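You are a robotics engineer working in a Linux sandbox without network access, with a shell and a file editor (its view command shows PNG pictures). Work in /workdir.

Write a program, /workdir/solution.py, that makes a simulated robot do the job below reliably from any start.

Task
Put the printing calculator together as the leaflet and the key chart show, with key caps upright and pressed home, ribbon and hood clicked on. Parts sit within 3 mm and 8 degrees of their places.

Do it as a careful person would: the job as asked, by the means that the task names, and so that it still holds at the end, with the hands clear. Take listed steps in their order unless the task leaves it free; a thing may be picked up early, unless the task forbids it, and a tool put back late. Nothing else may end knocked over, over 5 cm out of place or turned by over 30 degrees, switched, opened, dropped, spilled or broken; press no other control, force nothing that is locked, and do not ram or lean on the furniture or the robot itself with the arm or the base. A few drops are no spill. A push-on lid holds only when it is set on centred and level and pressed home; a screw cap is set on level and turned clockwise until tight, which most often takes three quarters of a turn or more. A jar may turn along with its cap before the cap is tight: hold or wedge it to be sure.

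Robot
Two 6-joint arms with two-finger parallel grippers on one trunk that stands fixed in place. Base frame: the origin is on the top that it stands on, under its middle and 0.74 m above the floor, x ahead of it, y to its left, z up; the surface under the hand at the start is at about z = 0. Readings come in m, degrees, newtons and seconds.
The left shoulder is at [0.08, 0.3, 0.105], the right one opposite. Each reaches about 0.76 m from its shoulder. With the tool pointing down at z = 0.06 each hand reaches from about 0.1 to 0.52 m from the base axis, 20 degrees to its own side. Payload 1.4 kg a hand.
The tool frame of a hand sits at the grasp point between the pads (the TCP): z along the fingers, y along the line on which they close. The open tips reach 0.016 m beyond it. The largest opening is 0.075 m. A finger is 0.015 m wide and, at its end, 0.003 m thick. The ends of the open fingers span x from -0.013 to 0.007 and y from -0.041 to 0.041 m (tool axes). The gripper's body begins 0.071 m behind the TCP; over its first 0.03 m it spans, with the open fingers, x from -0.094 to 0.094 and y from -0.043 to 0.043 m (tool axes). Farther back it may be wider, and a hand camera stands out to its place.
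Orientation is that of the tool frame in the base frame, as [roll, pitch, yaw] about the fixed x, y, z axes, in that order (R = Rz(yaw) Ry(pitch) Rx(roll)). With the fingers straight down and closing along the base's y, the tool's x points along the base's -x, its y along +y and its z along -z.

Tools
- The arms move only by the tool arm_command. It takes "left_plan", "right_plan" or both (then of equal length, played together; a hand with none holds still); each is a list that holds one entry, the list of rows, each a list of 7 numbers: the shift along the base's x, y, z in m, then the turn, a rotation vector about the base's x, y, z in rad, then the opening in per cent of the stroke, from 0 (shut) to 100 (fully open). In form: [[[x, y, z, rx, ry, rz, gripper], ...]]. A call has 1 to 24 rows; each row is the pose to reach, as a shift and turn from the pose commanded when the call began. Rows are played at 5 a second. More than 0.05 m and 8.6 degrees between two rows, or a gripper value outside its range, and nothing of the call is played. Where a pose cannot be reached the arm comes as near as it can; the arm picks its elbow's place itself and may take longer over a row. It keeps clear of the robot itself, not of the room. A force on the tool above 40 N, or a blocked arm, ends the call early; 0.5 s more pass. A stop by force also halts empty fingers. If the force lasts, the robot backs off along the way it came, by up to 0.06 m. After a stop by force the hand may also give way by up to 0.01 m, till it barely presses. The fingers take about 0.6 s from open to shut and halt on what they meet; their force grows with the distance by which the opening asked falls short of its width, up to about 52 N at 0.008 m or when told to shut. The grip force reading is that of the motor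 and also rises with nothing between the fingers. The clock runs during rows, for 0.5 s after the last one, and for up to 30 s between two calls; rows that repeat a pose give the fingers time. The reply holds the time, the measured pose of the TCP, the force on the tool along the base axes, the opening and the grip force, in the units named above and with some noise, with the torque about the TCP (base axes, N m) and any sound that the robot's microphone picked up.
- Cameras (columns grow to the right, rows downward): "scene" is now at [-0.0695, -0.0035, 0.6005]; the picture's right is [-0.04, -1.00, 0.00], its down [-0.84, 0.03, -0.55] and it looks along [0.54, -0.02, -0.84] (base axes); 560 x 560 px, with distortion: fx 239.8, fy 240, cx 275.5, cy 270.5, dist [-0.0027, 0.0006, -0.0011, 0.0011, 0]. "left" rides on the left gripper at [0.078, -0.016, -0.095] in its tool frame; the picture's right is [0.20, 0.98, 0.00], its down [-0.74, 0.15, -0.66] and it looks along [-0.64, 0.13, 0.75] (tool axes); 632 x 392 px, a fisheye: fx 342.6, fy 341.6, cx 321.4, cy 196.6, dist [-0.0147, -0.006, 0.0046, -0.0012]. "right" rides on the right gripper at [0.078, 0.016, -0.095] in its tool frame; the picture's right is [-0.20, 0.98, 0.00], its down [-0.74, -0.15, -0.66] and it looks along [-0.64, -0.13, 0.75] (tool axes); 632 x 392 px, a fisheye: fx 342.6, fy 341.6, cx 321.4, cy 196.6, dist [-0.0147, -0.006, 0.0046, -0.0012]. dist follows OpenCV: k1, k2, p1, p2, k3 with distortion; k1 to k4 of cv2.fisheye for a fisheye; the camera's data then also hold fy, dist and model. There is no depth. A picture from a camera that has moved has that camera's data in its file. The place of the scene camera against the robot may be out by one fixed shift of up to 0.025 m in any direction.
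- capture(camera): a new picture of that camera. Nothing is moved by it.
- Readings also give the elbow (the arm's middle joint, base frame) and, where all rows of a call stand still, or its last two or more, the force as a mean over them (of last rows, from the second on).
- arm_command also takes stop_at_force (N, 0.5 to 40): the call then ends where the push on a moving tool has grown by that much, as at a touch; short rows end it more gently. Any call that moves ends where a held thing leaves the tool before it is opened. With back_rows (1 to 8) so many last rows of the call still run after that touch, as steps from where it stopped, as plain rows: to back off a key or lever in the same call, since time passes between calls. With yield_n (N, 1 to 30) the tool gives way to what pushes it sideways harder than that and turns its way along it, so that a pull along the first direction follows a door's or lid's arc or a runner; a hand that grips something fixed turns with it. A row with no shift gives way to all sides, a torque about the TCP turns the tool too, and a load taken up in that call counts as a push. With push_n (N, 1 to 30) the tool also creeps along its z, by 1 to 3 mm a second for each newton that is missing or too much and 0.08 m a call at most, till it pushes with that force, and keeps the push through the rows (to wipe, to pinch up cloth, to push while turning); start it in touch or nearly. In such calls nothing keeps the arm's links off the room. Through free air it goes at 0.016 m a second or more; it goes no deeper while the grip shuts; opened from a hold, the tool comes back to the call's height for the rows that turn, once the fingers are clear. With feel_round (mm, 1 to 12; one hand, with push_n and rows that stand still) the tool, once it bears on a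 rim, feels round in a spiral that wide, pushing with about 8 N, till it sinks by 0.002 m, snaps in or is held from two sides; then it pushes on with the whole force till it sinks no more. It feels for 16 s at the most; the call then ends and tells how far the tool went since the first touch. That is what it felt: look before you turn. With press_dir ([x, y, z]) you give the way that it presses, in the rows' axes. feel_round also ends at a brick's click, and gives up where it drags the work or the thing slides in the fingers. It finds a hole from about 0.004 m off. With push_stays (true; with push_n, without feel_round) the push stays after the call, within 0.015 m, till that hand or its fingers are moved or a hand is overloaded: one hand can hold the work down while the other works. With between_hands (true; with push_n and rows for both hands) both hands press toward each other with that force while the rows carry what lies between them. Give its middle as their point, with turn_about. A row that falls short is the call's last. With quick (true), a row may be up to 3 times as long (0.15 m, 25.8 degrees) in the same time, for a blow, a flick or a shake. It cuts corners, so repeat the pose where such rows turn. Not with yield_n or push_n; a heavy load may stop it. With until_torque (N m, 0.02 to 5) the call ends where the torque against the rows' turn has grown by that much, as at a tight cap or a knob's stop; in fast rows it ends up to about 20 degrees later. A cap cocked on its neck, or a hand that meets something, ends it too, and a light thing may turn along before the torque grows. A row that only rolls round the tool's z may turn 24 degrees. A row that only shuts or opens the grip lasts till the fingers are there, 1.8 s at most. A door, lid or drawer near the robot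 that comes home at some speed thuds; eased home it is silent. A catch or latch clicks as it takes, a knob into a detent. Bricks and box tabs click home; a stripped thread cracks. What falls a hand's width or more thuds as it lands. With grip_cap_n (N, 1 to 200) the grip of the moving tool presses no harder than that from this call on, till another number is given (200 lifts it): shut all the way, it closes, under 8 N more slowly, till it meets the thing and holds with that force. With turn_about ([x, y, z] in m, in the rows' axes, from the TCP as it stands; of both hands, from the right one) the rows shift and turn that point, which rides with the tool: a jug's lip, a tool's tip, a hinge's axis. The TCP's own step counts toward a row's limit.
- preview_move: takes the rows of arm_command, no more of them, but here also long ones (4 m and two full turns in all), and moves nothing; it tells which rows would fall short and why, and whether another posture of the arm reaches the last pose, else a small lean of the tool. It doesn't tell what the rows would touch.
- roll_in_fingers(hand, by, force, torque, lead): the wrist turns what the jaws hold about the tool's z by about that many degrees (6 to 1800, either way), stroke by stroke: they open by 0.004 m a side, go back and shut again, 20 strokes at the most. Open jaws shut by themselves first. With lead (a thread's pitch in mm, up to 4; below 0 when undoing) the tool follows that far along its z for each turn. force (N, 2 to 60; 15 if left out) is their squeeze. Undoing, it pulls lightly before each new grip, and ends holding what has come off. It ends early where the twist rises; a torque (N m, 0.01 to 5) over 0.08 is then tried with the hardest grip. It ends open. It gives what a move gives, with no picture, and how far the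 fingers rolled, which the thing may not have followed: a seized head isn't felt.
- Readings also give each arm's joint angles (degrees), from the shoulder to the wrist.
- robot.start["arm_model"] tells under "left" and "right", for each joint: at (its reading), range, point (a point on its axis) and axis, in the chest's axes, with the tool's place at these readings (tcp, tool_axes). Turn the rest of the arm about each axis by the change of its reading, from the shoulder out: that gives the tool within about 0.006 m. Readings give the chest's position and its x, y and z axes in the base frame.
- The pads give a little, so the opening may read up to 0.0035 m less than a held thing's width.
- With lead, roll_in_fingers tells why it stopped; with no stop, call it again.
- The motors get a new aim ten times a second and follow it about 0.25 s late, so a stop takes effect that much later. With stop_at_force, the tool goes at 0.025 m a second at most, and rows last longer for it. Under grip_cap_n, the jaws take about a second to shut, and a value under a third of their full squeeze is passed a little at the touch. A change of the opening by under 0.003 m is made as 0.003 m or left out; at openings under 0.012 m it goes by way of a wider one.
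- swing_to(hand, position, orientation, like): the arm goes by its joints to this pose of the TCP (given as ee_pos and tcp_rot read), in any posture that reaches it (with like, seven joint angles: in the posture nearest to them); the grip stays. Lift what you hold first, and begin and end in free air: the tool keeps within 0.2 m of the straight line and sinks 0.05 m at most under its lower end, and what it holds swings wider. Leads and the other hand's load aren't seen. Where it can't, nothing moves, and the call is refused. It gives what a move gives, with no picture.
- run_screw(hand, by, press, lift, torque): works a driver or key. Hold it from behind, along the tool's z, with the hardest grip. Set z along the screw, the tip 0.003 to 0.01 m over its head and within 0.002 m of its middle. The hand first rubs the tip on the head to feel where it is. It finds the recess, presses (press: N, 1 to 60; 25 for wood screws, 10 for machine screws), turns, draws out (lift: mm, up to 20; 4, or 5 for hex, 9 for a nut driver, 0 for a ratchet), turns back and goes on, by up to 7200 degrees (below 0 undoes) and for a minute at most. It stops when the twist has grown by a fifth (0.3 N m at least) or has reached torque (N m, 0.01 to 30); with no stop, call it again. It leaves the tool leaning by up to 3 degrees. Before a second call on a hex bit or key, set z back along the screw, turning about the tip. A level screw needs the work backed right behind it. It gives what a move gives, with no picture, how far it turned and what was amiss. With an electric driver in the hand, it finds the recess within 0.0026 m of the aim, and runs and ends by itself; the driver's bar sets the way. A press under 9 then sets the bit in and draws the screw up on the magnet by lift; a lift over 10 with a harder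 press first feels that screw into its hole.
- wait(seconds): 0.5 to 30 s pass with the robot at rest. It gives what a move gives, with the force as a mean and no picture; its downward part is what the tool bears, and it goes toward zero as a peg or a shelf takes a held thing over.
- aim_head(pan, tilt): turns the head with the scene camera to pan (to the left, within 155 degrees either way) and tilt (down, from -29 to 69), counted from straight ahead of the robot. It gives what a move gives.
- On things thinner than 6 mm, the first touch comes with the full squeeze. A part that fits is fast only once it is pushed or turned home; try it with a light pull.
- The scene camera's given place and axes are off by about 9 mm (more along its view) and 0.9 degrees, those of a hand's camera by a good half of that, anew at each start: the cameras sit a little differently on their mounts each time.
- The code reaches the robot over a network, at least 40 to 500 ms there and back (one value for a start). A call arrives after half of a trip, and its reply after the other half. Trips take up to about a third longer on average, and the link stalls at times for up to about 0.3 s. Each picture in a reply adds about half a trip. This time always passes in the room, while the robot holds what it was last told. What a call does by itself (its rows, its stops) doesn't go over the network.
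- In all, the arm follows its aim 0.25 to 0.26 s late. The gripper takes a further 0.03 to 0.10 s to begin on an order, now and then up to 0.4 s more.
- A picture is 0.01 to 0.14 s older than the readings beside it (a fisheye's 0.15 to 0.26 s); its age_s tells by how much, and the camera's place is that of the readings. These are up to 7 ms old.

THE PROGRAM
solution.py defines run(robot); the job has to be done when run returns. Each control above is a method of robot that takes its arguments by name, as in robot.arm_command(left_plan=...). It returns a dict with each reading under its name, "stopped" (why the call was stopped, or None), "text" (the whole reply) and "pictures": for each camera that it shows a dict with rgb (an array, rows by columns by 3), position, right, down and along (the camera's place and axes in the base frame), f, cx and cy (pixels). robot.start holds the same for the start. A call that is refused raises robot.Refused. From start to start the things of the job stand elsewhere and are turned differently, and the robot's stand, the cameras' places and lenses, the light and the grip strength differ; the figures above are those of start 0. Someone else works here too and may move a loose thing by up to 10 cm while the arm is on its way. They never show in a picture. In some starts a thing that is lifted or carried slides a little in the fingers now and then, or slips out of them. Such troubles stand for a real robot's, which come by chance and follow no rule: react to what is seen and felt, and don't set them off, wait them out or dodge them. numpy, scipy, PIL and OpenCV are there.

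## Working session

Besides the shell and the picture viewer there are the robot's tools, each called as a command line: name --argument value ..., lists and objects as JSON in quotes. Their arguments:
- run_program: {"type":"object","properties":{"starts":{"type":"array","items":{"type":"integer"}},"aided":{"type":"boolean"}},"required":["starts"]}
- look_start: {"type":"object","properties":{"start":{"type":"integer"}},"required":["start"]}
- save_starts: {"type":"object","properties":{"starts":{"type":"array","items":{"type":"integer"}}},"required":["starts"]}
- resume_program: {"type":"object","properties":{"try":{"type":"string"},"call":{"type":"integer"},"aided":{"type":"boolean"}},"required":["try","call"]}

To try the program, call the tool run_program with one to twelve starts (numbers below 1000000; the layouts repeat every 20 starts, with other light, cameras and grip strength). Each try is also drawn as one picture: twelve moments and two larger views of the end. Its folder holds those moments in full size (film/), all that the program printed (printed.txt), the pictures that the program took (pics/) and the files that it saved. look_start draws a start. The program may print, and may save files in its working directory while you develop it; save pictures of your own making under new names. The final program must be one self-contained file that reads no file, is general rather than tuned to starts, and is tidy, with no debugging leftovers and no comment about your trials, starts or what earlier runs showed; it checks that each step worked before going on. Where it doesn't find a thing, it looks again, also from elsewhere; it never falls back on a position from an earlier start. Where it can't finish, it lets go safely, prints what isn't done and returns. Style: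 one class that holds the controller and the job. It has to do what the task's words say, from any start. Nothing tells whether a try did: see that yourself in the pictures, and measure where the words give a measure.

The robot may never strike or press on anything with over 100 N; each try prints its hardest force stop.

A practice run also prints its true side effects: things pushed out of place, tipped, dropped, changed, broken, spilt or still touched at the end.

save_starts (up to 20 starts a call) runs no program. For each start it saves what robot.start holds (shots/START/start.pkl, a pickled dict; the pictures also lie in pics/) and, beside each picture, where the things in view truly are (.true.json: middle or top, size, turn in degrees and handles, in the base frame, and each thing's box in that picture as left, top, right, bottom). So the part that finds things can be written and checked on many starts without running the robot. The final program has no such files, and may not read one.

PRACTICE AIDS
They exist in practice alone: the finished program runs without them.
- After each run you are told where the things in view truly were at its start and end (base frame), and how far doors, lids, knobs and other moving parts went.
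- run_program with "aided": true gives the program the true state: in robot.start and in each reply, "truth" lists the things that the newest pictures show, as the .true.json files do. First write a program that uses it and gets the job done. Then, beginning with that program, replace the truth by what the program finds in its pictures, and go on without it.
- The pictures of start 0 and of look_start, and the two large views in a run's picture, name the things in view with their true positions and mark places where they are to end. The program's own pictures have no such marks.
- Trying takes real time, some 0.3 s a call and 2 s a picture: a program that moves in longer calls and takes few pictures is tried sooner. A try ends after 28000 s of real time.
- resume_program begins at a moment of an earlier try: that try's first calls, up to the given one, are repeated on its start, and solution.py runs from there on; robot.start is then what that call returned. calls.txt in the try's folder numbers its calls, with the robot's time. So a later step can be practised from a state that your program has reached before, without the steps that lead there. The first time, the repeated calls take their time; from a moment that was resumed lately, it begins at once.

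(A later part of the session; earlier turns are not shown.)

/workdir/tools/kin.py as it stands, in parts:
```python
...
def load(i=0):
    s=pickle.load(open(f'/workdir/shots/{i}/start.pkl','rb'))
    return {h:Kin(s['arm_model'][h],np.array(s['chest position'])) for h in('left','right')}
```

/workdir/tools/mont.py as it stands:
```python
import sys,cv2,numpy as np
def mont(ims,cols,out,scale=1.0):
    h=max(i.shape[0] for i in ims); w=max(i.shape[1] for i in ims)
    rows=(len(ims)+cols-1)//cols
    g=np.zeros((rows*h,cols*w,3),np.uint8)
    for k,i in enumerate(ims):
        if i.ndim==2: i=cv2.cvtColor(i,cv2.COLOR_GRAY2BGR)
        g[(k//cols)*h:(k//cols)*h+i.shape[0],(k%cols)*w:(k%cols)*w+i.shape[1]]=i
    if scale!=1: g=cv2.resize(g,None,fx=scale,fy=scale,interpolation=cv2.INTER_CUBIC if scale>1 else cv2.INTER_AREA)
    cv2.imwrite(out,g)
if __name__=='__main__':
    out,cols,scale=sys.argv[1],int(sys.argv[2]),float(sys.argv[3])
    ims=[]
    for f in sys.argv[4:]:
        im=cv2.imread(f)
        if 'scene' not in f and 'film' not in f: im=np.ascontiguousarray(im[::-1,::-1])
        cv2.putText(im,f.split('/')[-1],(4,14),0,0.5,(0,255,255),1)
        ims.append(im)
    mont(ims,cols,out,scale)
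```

View /workdir/scratch/v0.png

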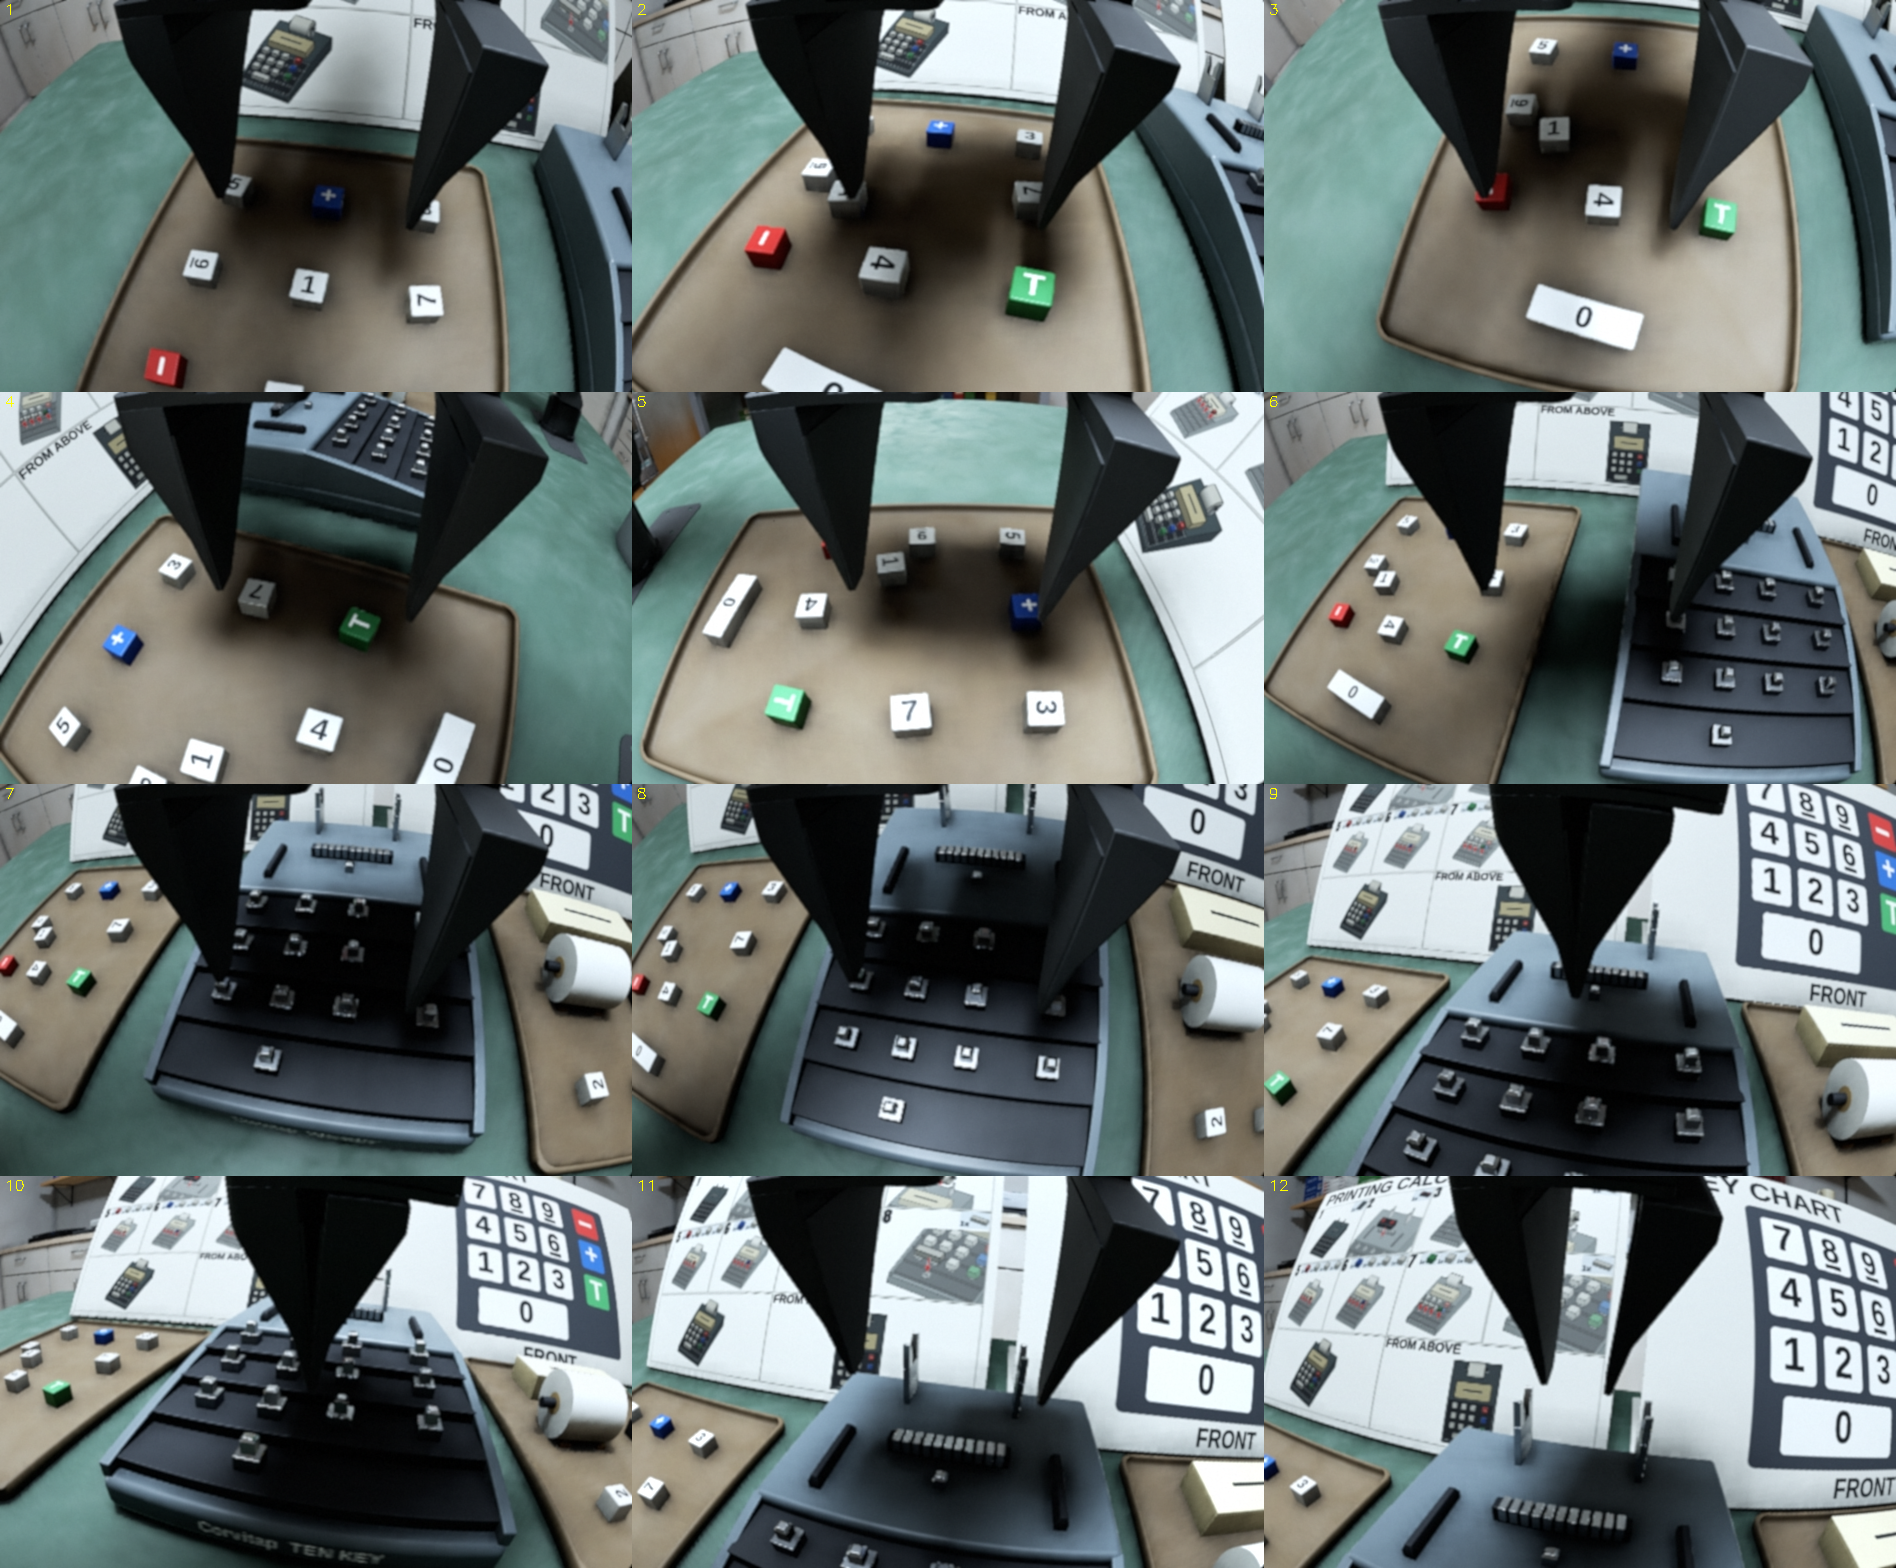

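View /workdir/scratch/v1.png

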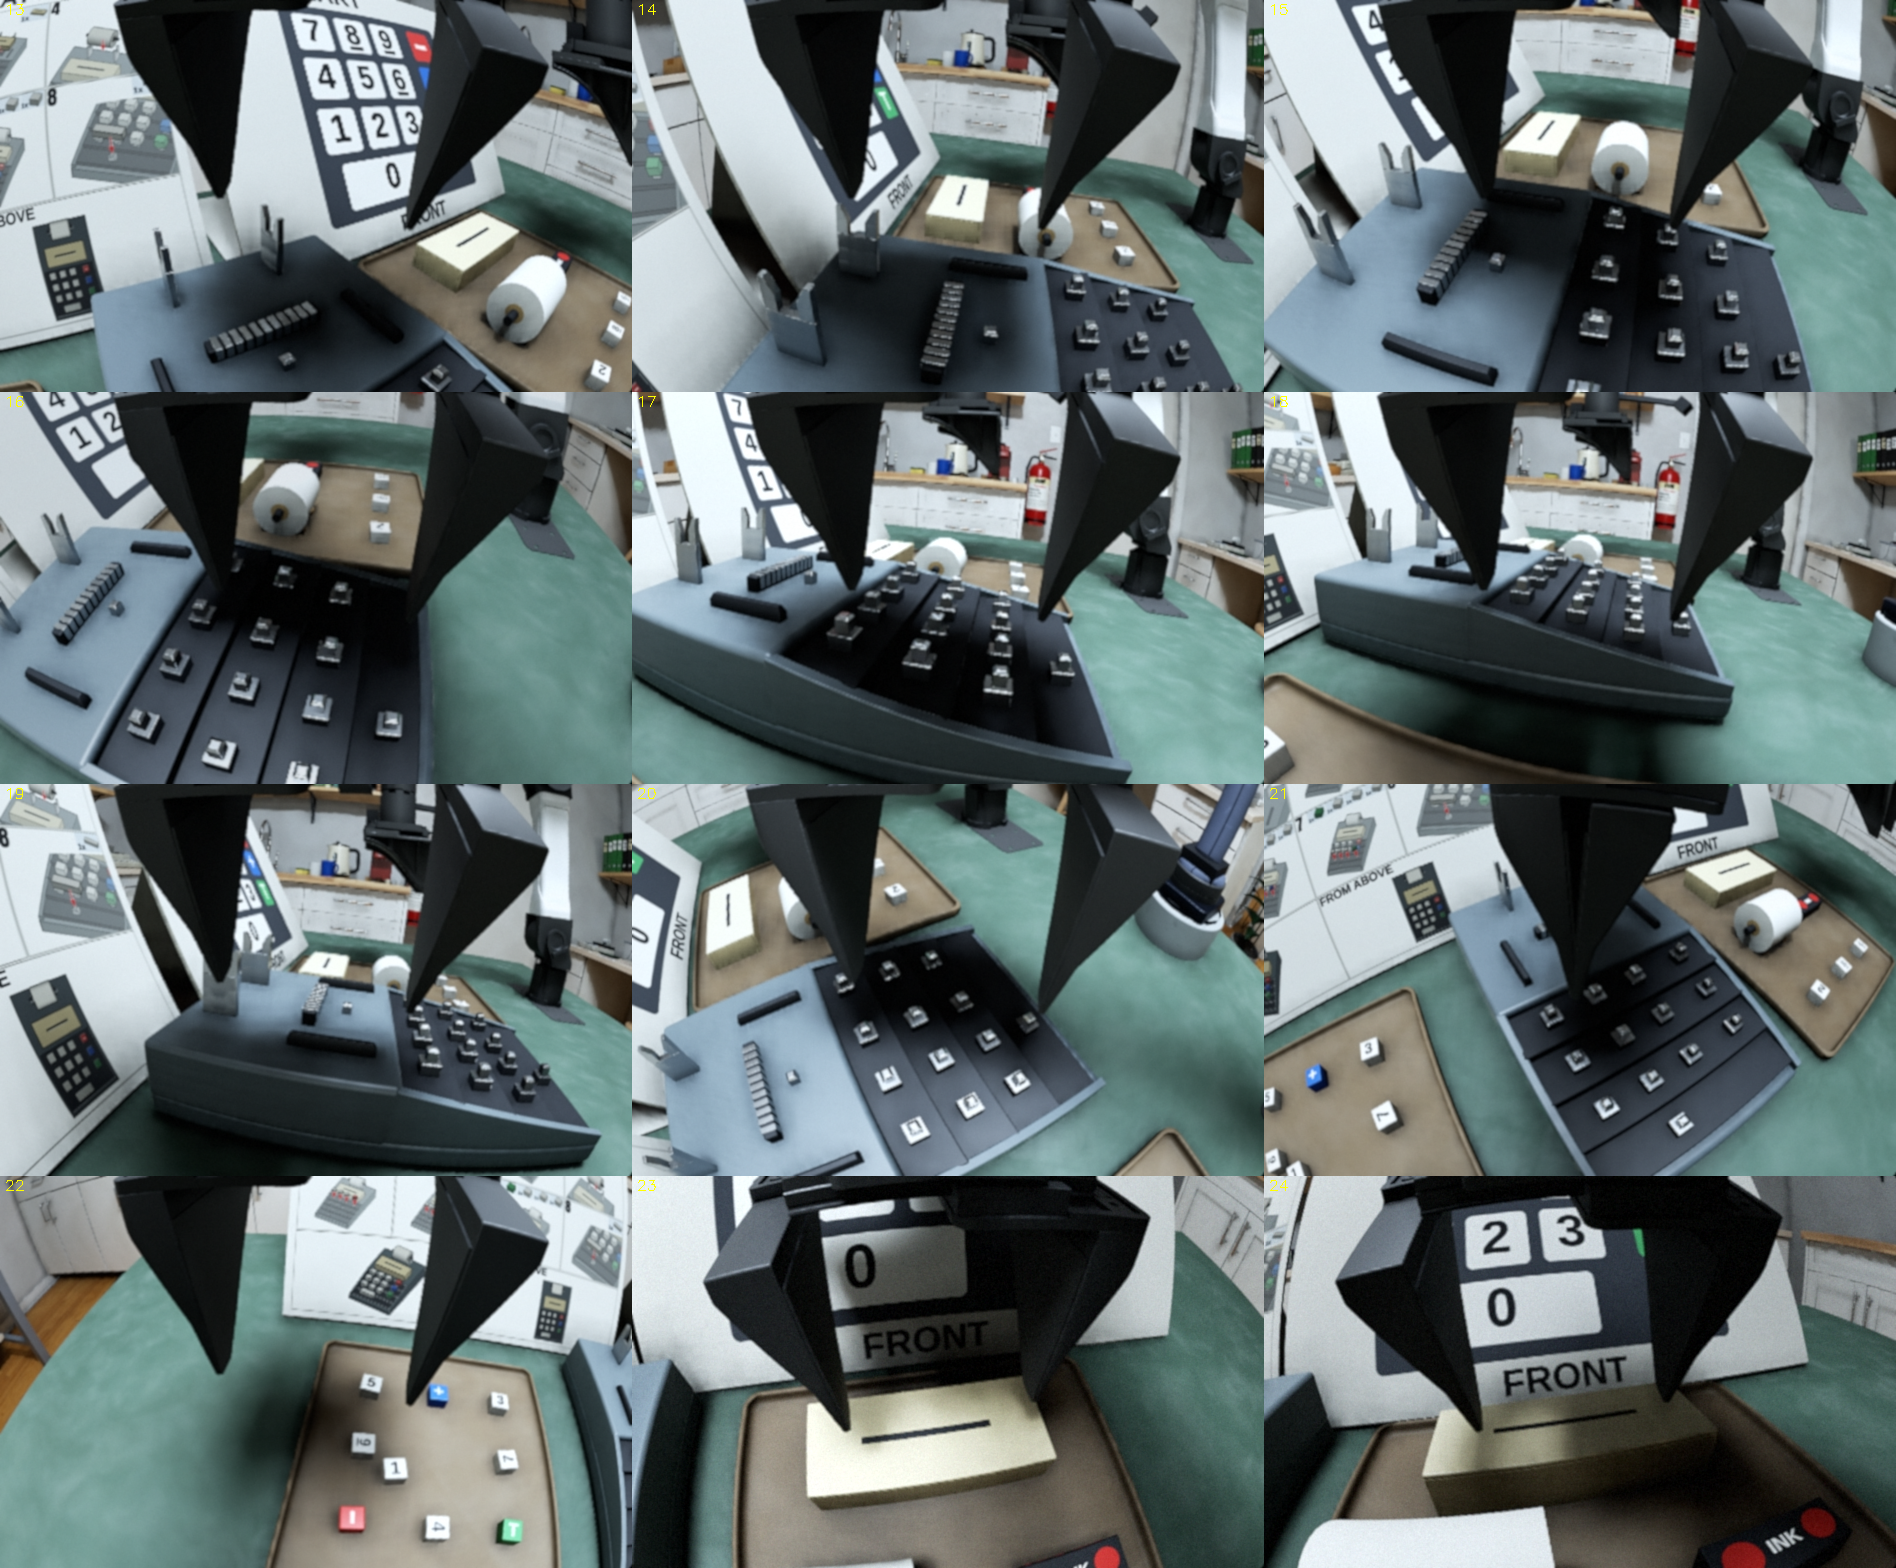

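View /workdir/scratch/v2.png

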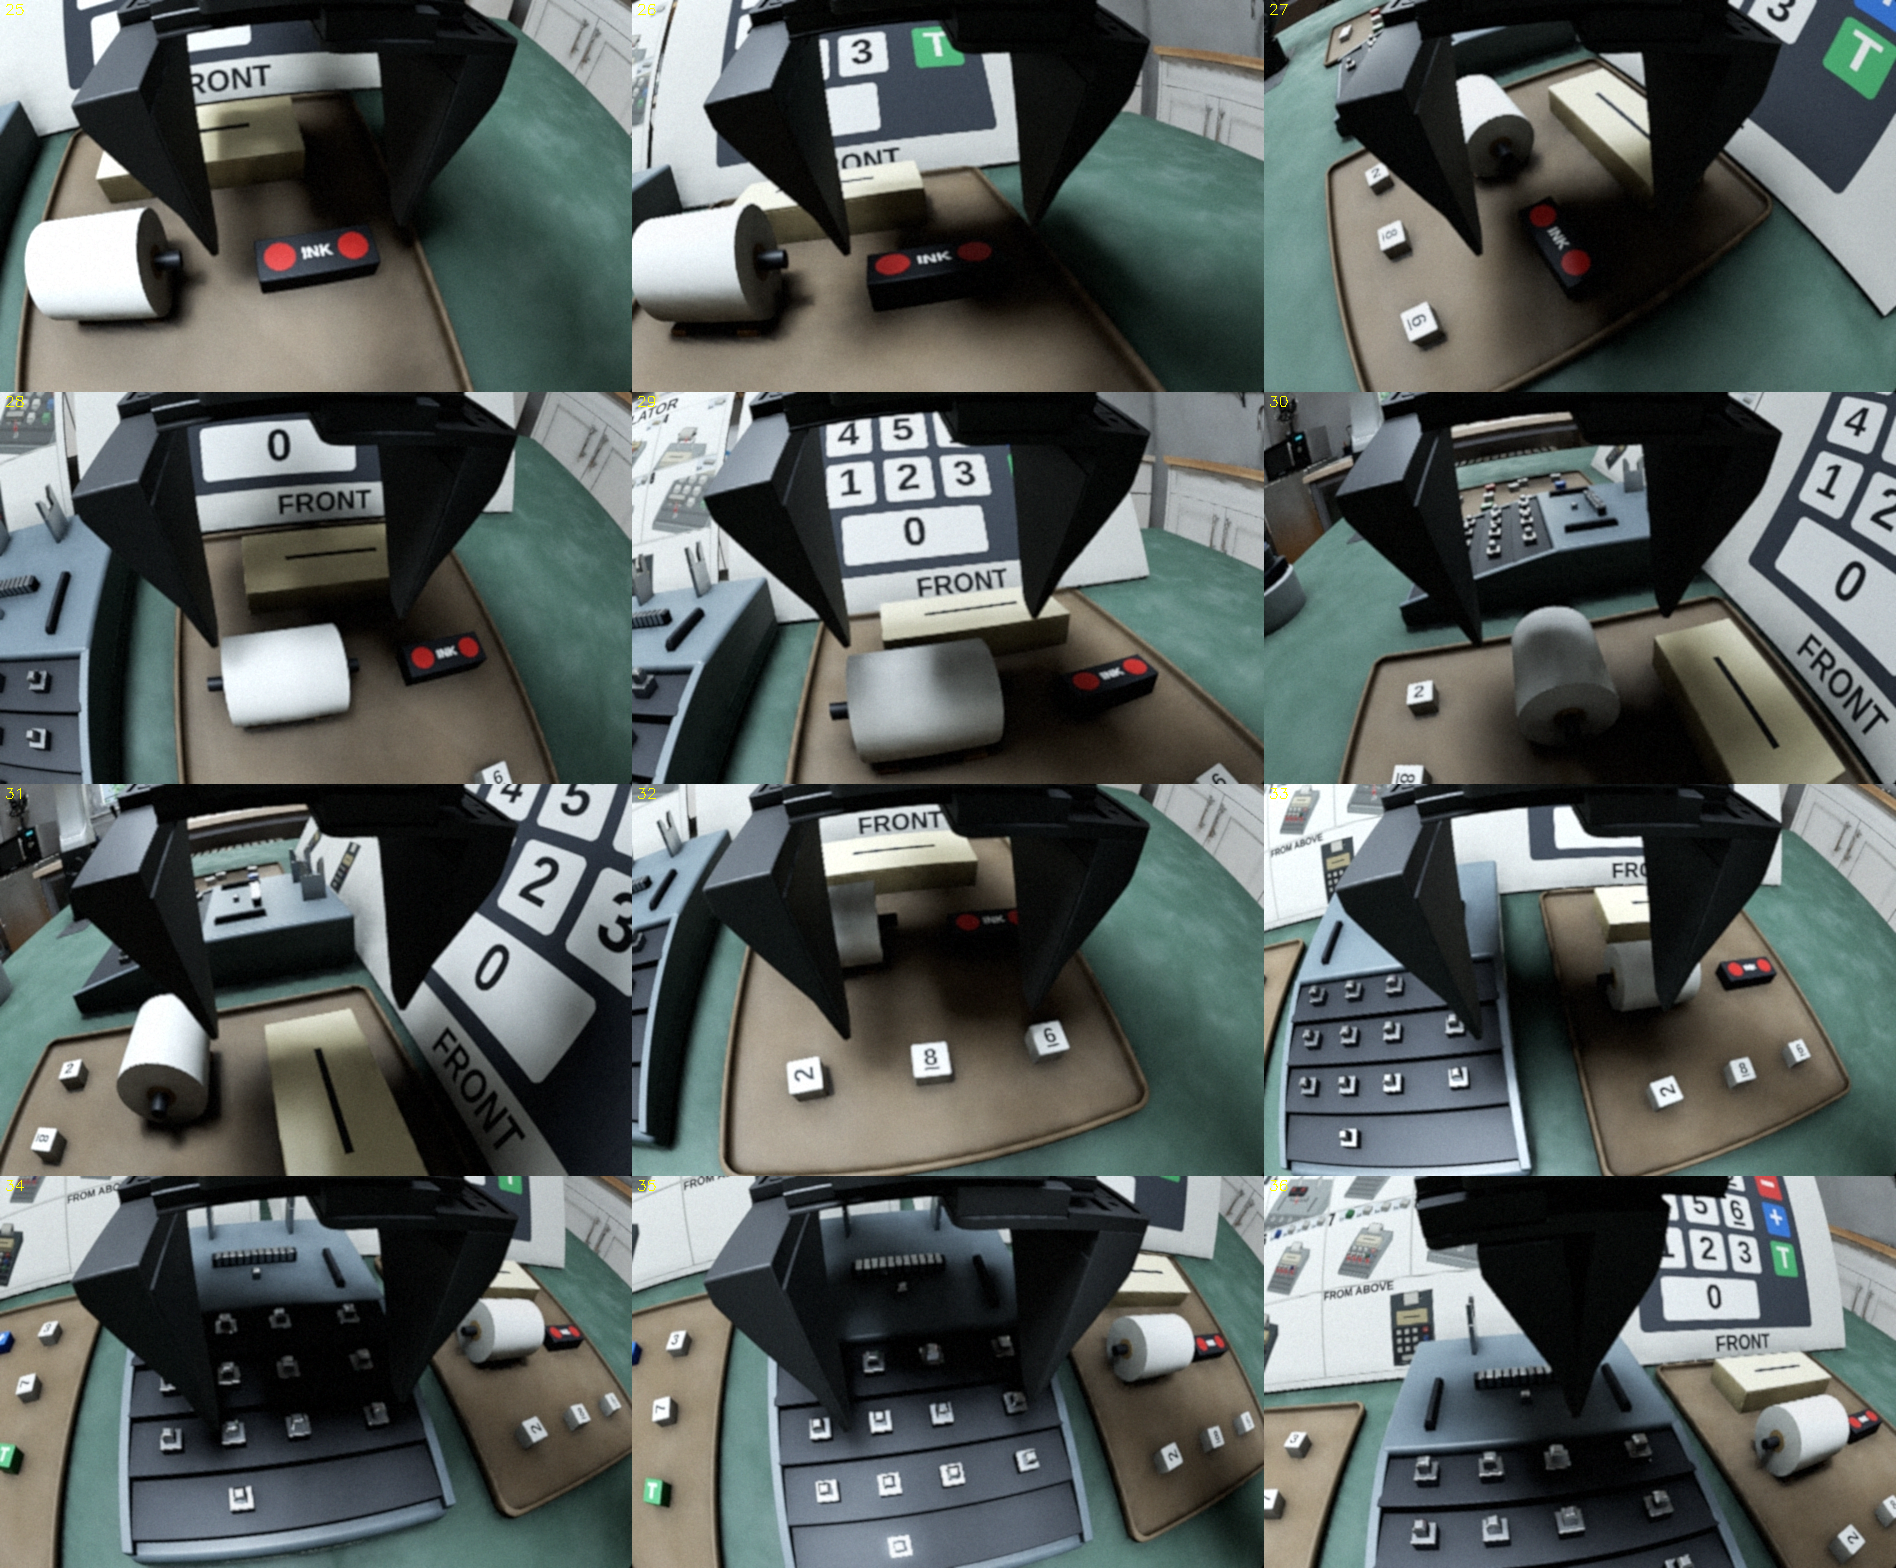

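```bash
cd /workdir; cat > tools/geo.py <<'EOF'
import numpy as np,cv2,pickle
from scipy.spatial.transform import Rotation as Rot
class Cam:
    def __init__(s,p):
        s.rgb=p['rgb']; s.f=np.array([p['f'],p.get('fy',p['f'])]); s.c=np.array([p['cx'],p['cy']]); s.k=np.array(p['dist']); s.fish=p['model']=='fisheye'
        s.R=Rot.from_matrix(np.array([p['right'],p['down'],p['along']]).T).as_matrix(); s.p=np.array(p['position'],float)
    def pc(s,Q):
        r=np.hypot(Q[...,0],Q[...,1])+1e-12
        if s.fish:
            t=np.arctan2(r,Q[...,2]);t2=t*t;k=s.k
            d=t*(1+t2*(k[0]+t2*(k[1]+t2*(k[2]+t2*k[3]))))
            return Q[...,:2]*(d/r)[...,None]*s.f+s.c
        x=Q[...,0]/Q[...,2];y=Q[...,1]/Q[...,2];r2=x*x+y*y;k=s.k
        g=1+r2*(k[0]+r2*(k[1]+r2*k[4]))
        return np.stack([x*g+2*k[2]*x*y+k[3]*(r2+2*x*x),y*g+k[2]*(r2+2*y*y)+2*k[3]*x*y],-1)*s.f+s.c
    def proj(s,P,R=None,p=None):
        R=s.R if R is None else R; p=s.p if p is None else p
        return s.pc((np.asarray(P,float)-p)@R)
    def ray(s,uv):
        m=(np.asarray(uv,float)-s.c)/s.f; d=np.linalg.norm(m,axis=-1)+1e-12
        if s.fish:
            t=d.copy();k=s.k
            for i in range(6):
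                t2=t*t;t=d/(1+t2*(k[0]+t2*(k[1]+t2*(k[2]+t2*k[3]))))
            v=np.concatenate([m*(np.sin(t)/d)[...,None],np.cos(t)[...,None]],-1)
        else:
            v=np.concatenate([m,np.ones_like(d)[...,None]],-1); v/=np.linalg.norm(v,axis=-1,keepdims=True)
        return v@s.R.T
    def hit(s,uv,z):
        v=s.ray(uv); return s.p+v*((z-s.p[2])/v[...,2])[...,None]
EOF
cat > scratch/ba0.py <<'EOF'
import sys; sys.path.insert(0,'tools')
from geo import *
from scipy.optimize import least_squares
L=pickle.load(open('runs/005_start0/log.pkl','rb'))['pics']
O={7:{'7':(256,903),'8':(305,904),'9':(358,909),'4':(241,941),'5':(294,945),'6':(352,951),'1':(223,990),'2':(282,997),'3':(346,1006),'T':(428,1016),'0':(267,1059),'peg':(349,868),'c+':(108,886),'cT':(79,977),'c7':(119,927),'c2':(594,1085),'c4':(37,970),'c5':(73,888),'rl0':(270,873),'rl1':(284,848),'fl':(320,833),'fr':(395,840)},
8:{'7':(874,929),'8':(928,932),'9':(984,939),'4':(861,981),'5':(916,988),'6':(976,996),'1':(847,1037),'2':(903,1047),'3':(966,1057),'T':(1048,1067),'0':(892,1109),'peg':(977,875),'c+':(729,889),'cT':(707,1003),'c7':(741,940),'c2':(1213,1121),'c4':(667,991),'c5':(694,891),'c3':(771,888),'rl0':(889,889),'rl1':(904,850)},
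9:{'7':(1475,1032),'8':(1536,1044),'9':(1602,1051),'-':(1689,1061),'4':(1448,1085),'5':(1516,1099),'6':(1591,1111),'+':(1689,1125),'1':(1420,1146),'peg':(1594,993),'c+':(1332,984),'cT':(1277,1084),'c7':(1329,1032),'c3':(1375,992),'c5':(1299,977),'rl0':(1494,996),'rl1':(1518,965),'rr0':(1691,1021),'rr1':(1684,984),'fr':(1651,958)},
16:{'8':(201,612),'7':(143,723),'5':(243,686),'4':(220,753),'2':(317,708),'0':(389,724),'3':(329,651),'6':(264,632),'T':(340,594),'+':(285,577),'peg':(116,609),'c2':(379,528),'c8':(381,499),'c6':(381,478),'rl0':(85,700),'rl1':(30,674),'rr0':(187,551),'rr1':(133,547),'fr':(66,560)},
20:{'7':(915,1130),'8':(889,1078),'9':(865,1033),'-':(842,984),'4':(970,1105),'5':(941,1059),'6':(916,1016),'+':(889,970),'1':(1017,1082),'2':(988,1040),'3':(961,1001),'T':(931,959),'0':(1028,1022),'peg':(793,1077),'c2':(896,889),'rr0':(798,997),'rr1':(741,1019),'rl0':(858,1157)},
21:{'7':(1552,1017),'8':(1595,994),'9':(1634,973),'-':(1680,951),'4':(1578,1060),'5':(1622,1035),'6':(1662,1012),'+':(1707,987),'1':(1607,1107),'2':(1651,1079),'3':(1690,1053),'T':(1733,1023),'0':(1681,1123),'c3':(1369,1048),'c+':(1315,1075),'c7':(1383,1114),'c2':(1821,990),'c8':(1843,965),'c6':(1859,946),'rl0':(1526,980),'rl1':(1506,944),'fl':(1512,909)},
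33:{'7':(1316,994),'8':(1353,991),'9':(1395,986),'4':(1311,1039),'5':(1349,1035),'6':(1392,1031),'+':(1454,1024),'1':(1309,1086),'2':(1348,1084),'3':(1392,1082),'T':(1458,1077),'0':(1348,1138),'c2':(1667,1091),'c8':(1742,1070),'c6':(1799,1051),'rl0':(1326,959),'rl1':(1339,925)},
35:{'8':(874,1362),'9':(931,1354),'-':(1002,1346),'4':(820,1428),'5':(880,1421),'6':(942,1413),'+':(1015,1402),'1':(827,1490),'2':(889,1484),'3':(952,1474),'T':(1028,1460),'0':(900,1546),'peg':(902,1287),'c2':(1170,1455),'c8':(1215,1436),'c7':(662,1408),'c3':(677,1340),'rr0':(994,1303),'rr1':(978,1260)},
}
O[16]['9']=O[16].pop('8'); O[16]['8']=(175,663)
known={'c+':(404,244),'cT':(284,184),'c7':(344,184),'c2':(255,-170),'c4':(284,244),'c5':(404,304),'c3':(404,184),'c8':(255,-230),'c6':(255,-290)}
known={k:np.array([*v,17.3])/1000 for k,v in known.items()}
obs=[]
for v,d in O.items():
    j=(v-1)%12; ox,oy=(j%3)*632,(j//3)*392
    for n,(u,w) in d.items(): obs.append((v,n,np.array([631-(u-ox),391-(w-oy)],float)))
cams={v:Cam(L[v][2]) for v in O}
names=sorted({n for v,n,u in obs if n not in known})
X0=[np.mean([cams[v].hit(u,0.04) for v,m,u in obs if m==n],0) for n in names]
vs=list(O)
def un(x):
    P=dict(known);P.update({n:x[3*i:3*i+3] for i,n in enumerate(names)});y=x[3*len(names):].reshape(-1,6)
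    return P,{v:(Rot.from_rotvec(y[i,3:]).as_matrix()@cams[v].R,cams[v].p+y[i,:3]) for i,v in enumerate(vs)},y
def res(x):
    P,C,y=un(x)
    return np.r_[np.concatenate([cams[v].proj(P[n],*C[v])-u for v,n,u in obs]),(y/[.02,.02,.02,.1,.1,.1]).ravel()]
r=least_squares(res,np.r_[np.ravel(X0),np.zeros(6*len(vs))],loss='soft_l1')
P,C,y=un(r.x)
for n in names: print(n,np.round(P[n]*1000,1))
for v,a in zip(vs,y): print(v,np.round(a[:3]*1000,1),np.round(np.degrees(a[3:]),1))
e=r.fun[:2*len(obs)].reshape(-1,2); print(np.sqrt((e**2).mean()),[(o[0],o[1],np.round(a,1)) for o,a in zip(obs,e) if np.abs(a).max()>2.5])
pickle.dump(C,open('scratch/C0.pkl','wb'))
EOF
python3 scratch/ba0.py
```

```text
+ [305.5 -50.1  48.4]
- [337.8 -50.8  53.6]
0 [244.2  19.9  36.2]
1 [275.   50.8  41.6]
2 [275.2  20.1  42. ]
3 [275.2 -10.8  41.9]
4 [305.5  50.7  47.9]
5 [305.9  20.1  48.1]
6 [305.8 -10.7  48.5]
7 [336.4  50.8  54.1]
8 [336.3  19.9  54. ]
9 [337.2 -10.7  54.1]
T [275.2 -50.6  42.1]
fl [448.1  30.2  52.6]
fr [465.8 -35.8  46.1]
peg [383.9  -1.   56.3]
rl0 [367.2  51.8  56.1]
rl1 [407.5  51.9  56.1]
rr0 [366.8 -53.8  56.2]
rr1 [408.4 -54.5  55.3]
7 [-9.3  0.6 -6.9] [ 1.7 -1.6 -0.6]
8 [-10.6  -1.5  -5.9] [ 1.6 -1.5 -1.1]
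9 [-7.8  0.8 -9.4] [ 2.  -1.5 -0.4]
16 [ 0.8  6.2 -1.3] [ 2.1 -1.1 -0.4]
20 [2.9 1.3 4.1] [ 2.7 -2.1 -0.3]
21 [-7.2  3.  -2.2] [ 1.9 -1.1 -0.7]
33 [ 6.  -3.2  5.5] [-3.2  1.4  0.2]
35 [ 9.  -5.3  5.4] [-3.2  1.5  0.6]
0.7352153007851818 [(16, 'fr', array([-0.6, -5.7]))]
```

```bash
cd /workdir; cat > tools/zoom.py <<'EOF'
import sys,pickle; sys.path.insert(0,'/workdir/tools')
from mont import *
def up(im,g=0.6): return (255*(im/255.)**g).astype(np.uint8)
if __name__=='__main__':
    L=pickle.load(open(sys.argv[1],'rb'))['pics']; sc=float(sys.argv[2]); cols=int(sys.argv[3]); ims=[]
    for a in sys.argv[4:]:
        k,x0,y0,x1,y1=map(int,a.split(','))
        im=up(L[k][2]['rgb'][::-1,::-1,::-1])[y0:y1,x0:x1]
        im=cv2.resize(im,None,fx=sc,fy=sc,interpolation=cv2.INTER_CUBIC); cv2.putText(im,a,(4,14),0,0.5,(0,255,255),1); ims.append(im)
    mont(ims,cols,'/workdir/scratch/z.png')
EOF
python3 tools/zoom.py runs/005_start0/log.pkl 3 2 15,0,130,310,392 17,0,90,310,352 19,130,140,440,392 10,90,130,400,392
```

```text
(no output)
```

View /workdir/scratch/z.png

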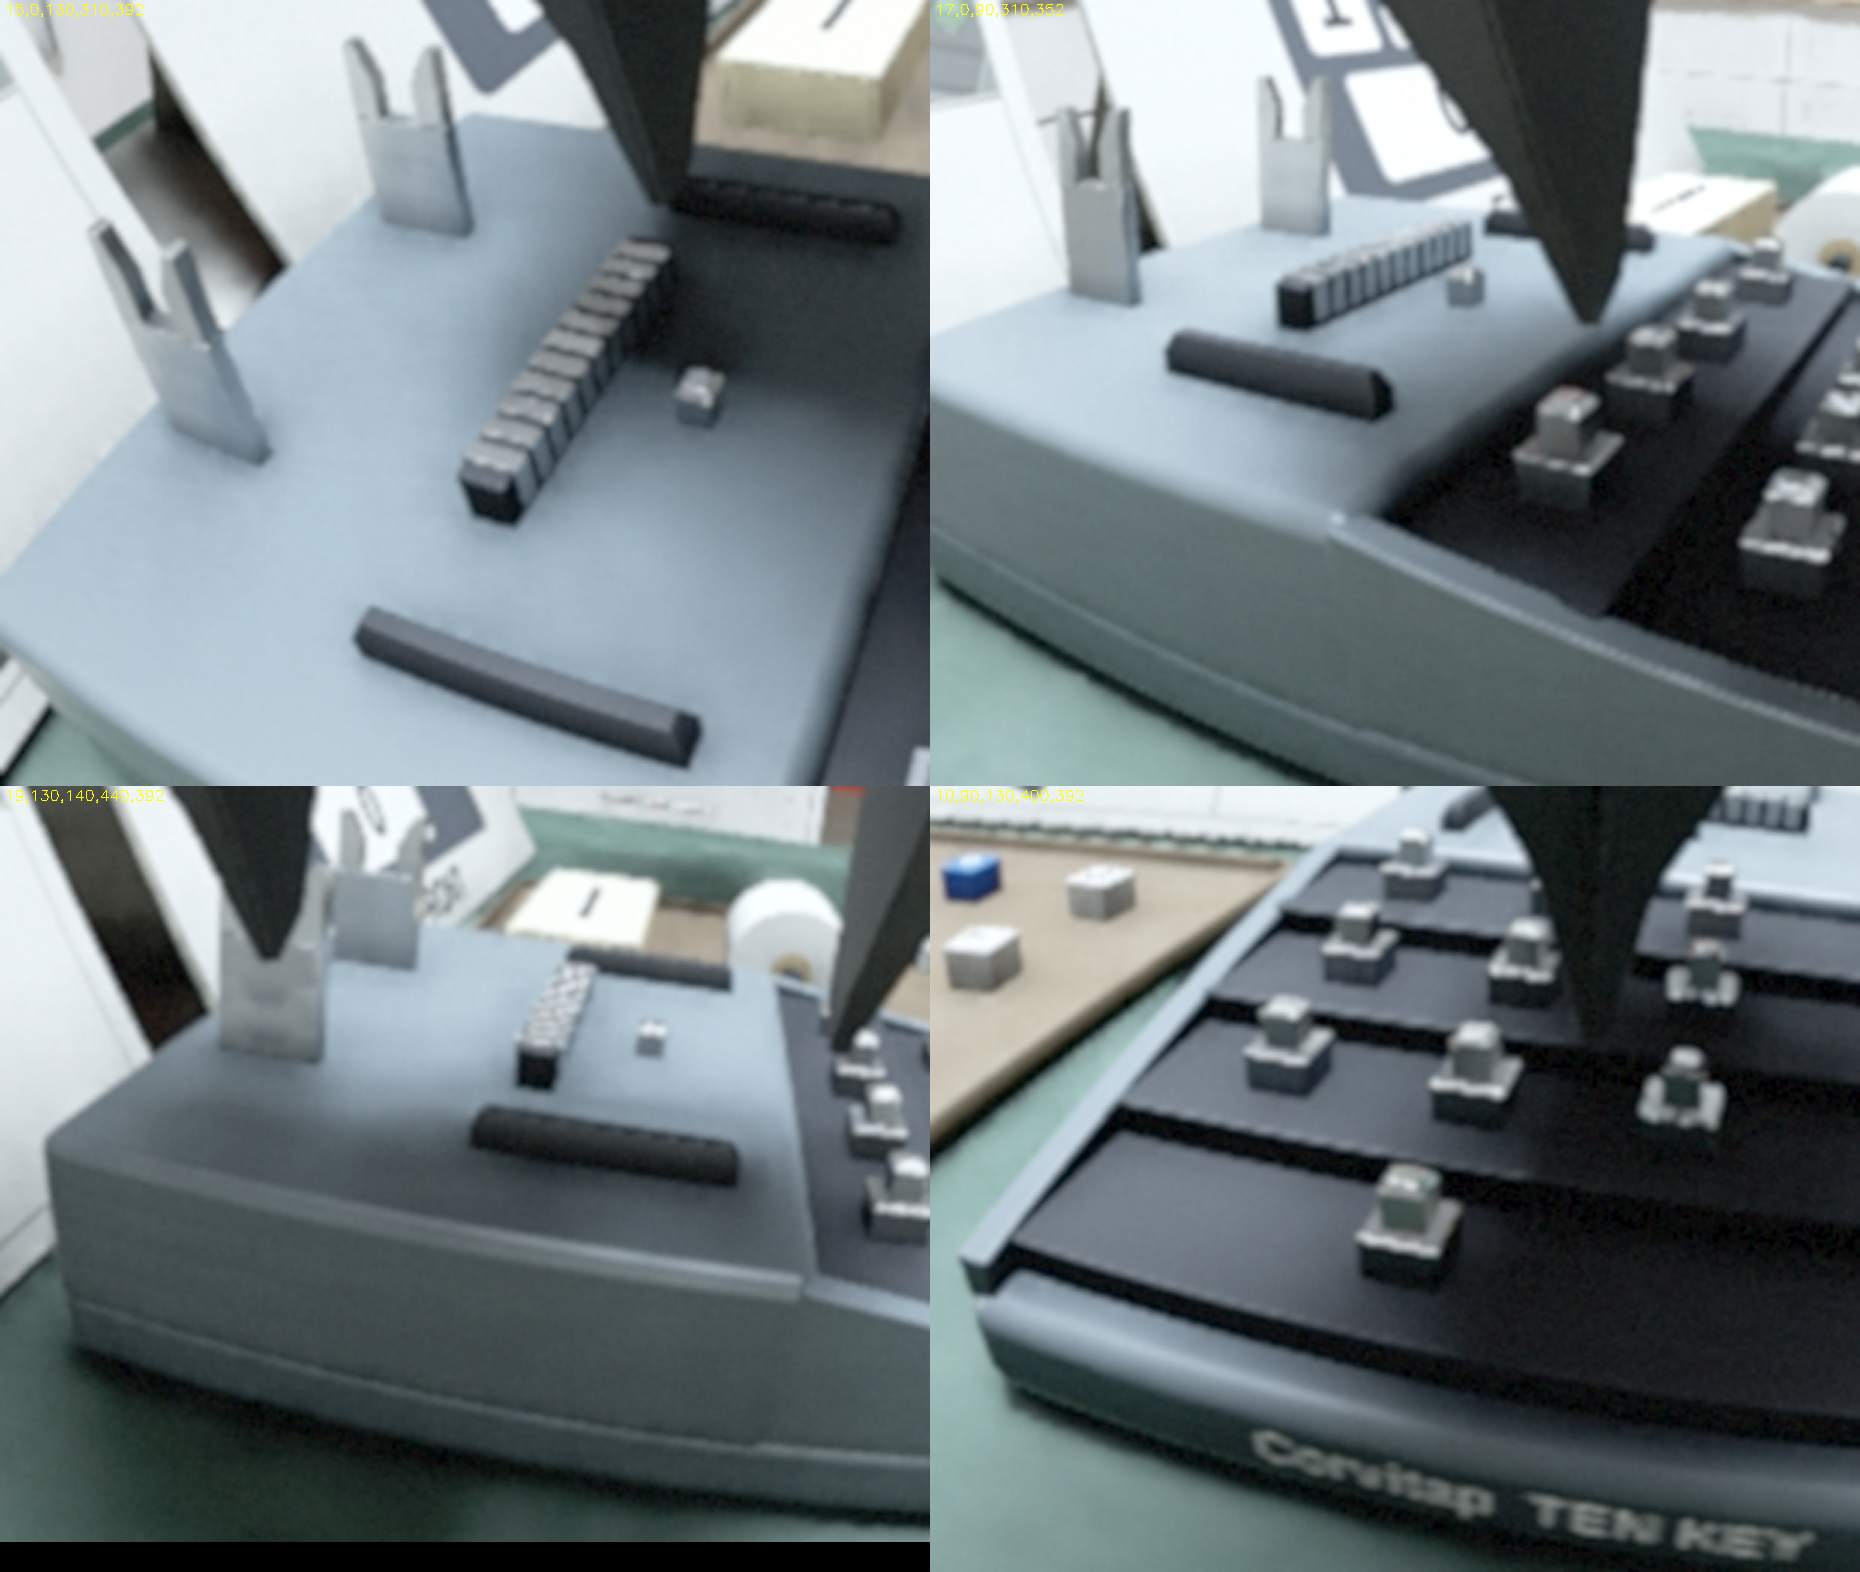

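```bash
cd /workdir; cat > scratch/zf.py <<'EOF'
import sys,pickle; sys.path.insert(0,'/workdir/tools')
from mont import *
from geo import *
L=pickle.load(open('runs/005_start0/log.pkl','rb'))['pics']
ims=[]
for ks in ([1,2,3,4,5,6,7,8,11,13,14,15,16,17,18,19,20,22],[12]+list(range(50,60)),[9,10,21]):
    im=np.mean([L[k][2]['rgb'][::-1,::-1,::-1] for k in ks],0)
    im=np.clip(255*(im/120.)**0.6,0,255).astype(np.uint8)[:250,100:570]
    im=cv2.resize(im,None,fx=3,fy=3,interpolation=cv2.INTER_CUBIC); ims.append(im)
    print([L[k][3]['left_opening'] for k in ks])
mont(ims,1,'scratch/z.png')
EOF
python3 scratch/zf.py
```

```text
[0.075, 0.075, 0.075, 0.075, 0.075, 0.075, 0.075, 0.075, 0.0747, 0.075, 0.075, 0.075, 0.075, 0.075, 0.075, 0.075, 0.075, 0.075]
[0.0225, 0.0222, 0.0222, 0.0222, 0.0222, 0.0222, 0.0222, 0.0222, 0.0222, 0.0222, 0.0222]
[0.0, 0.0, 0.0]
```

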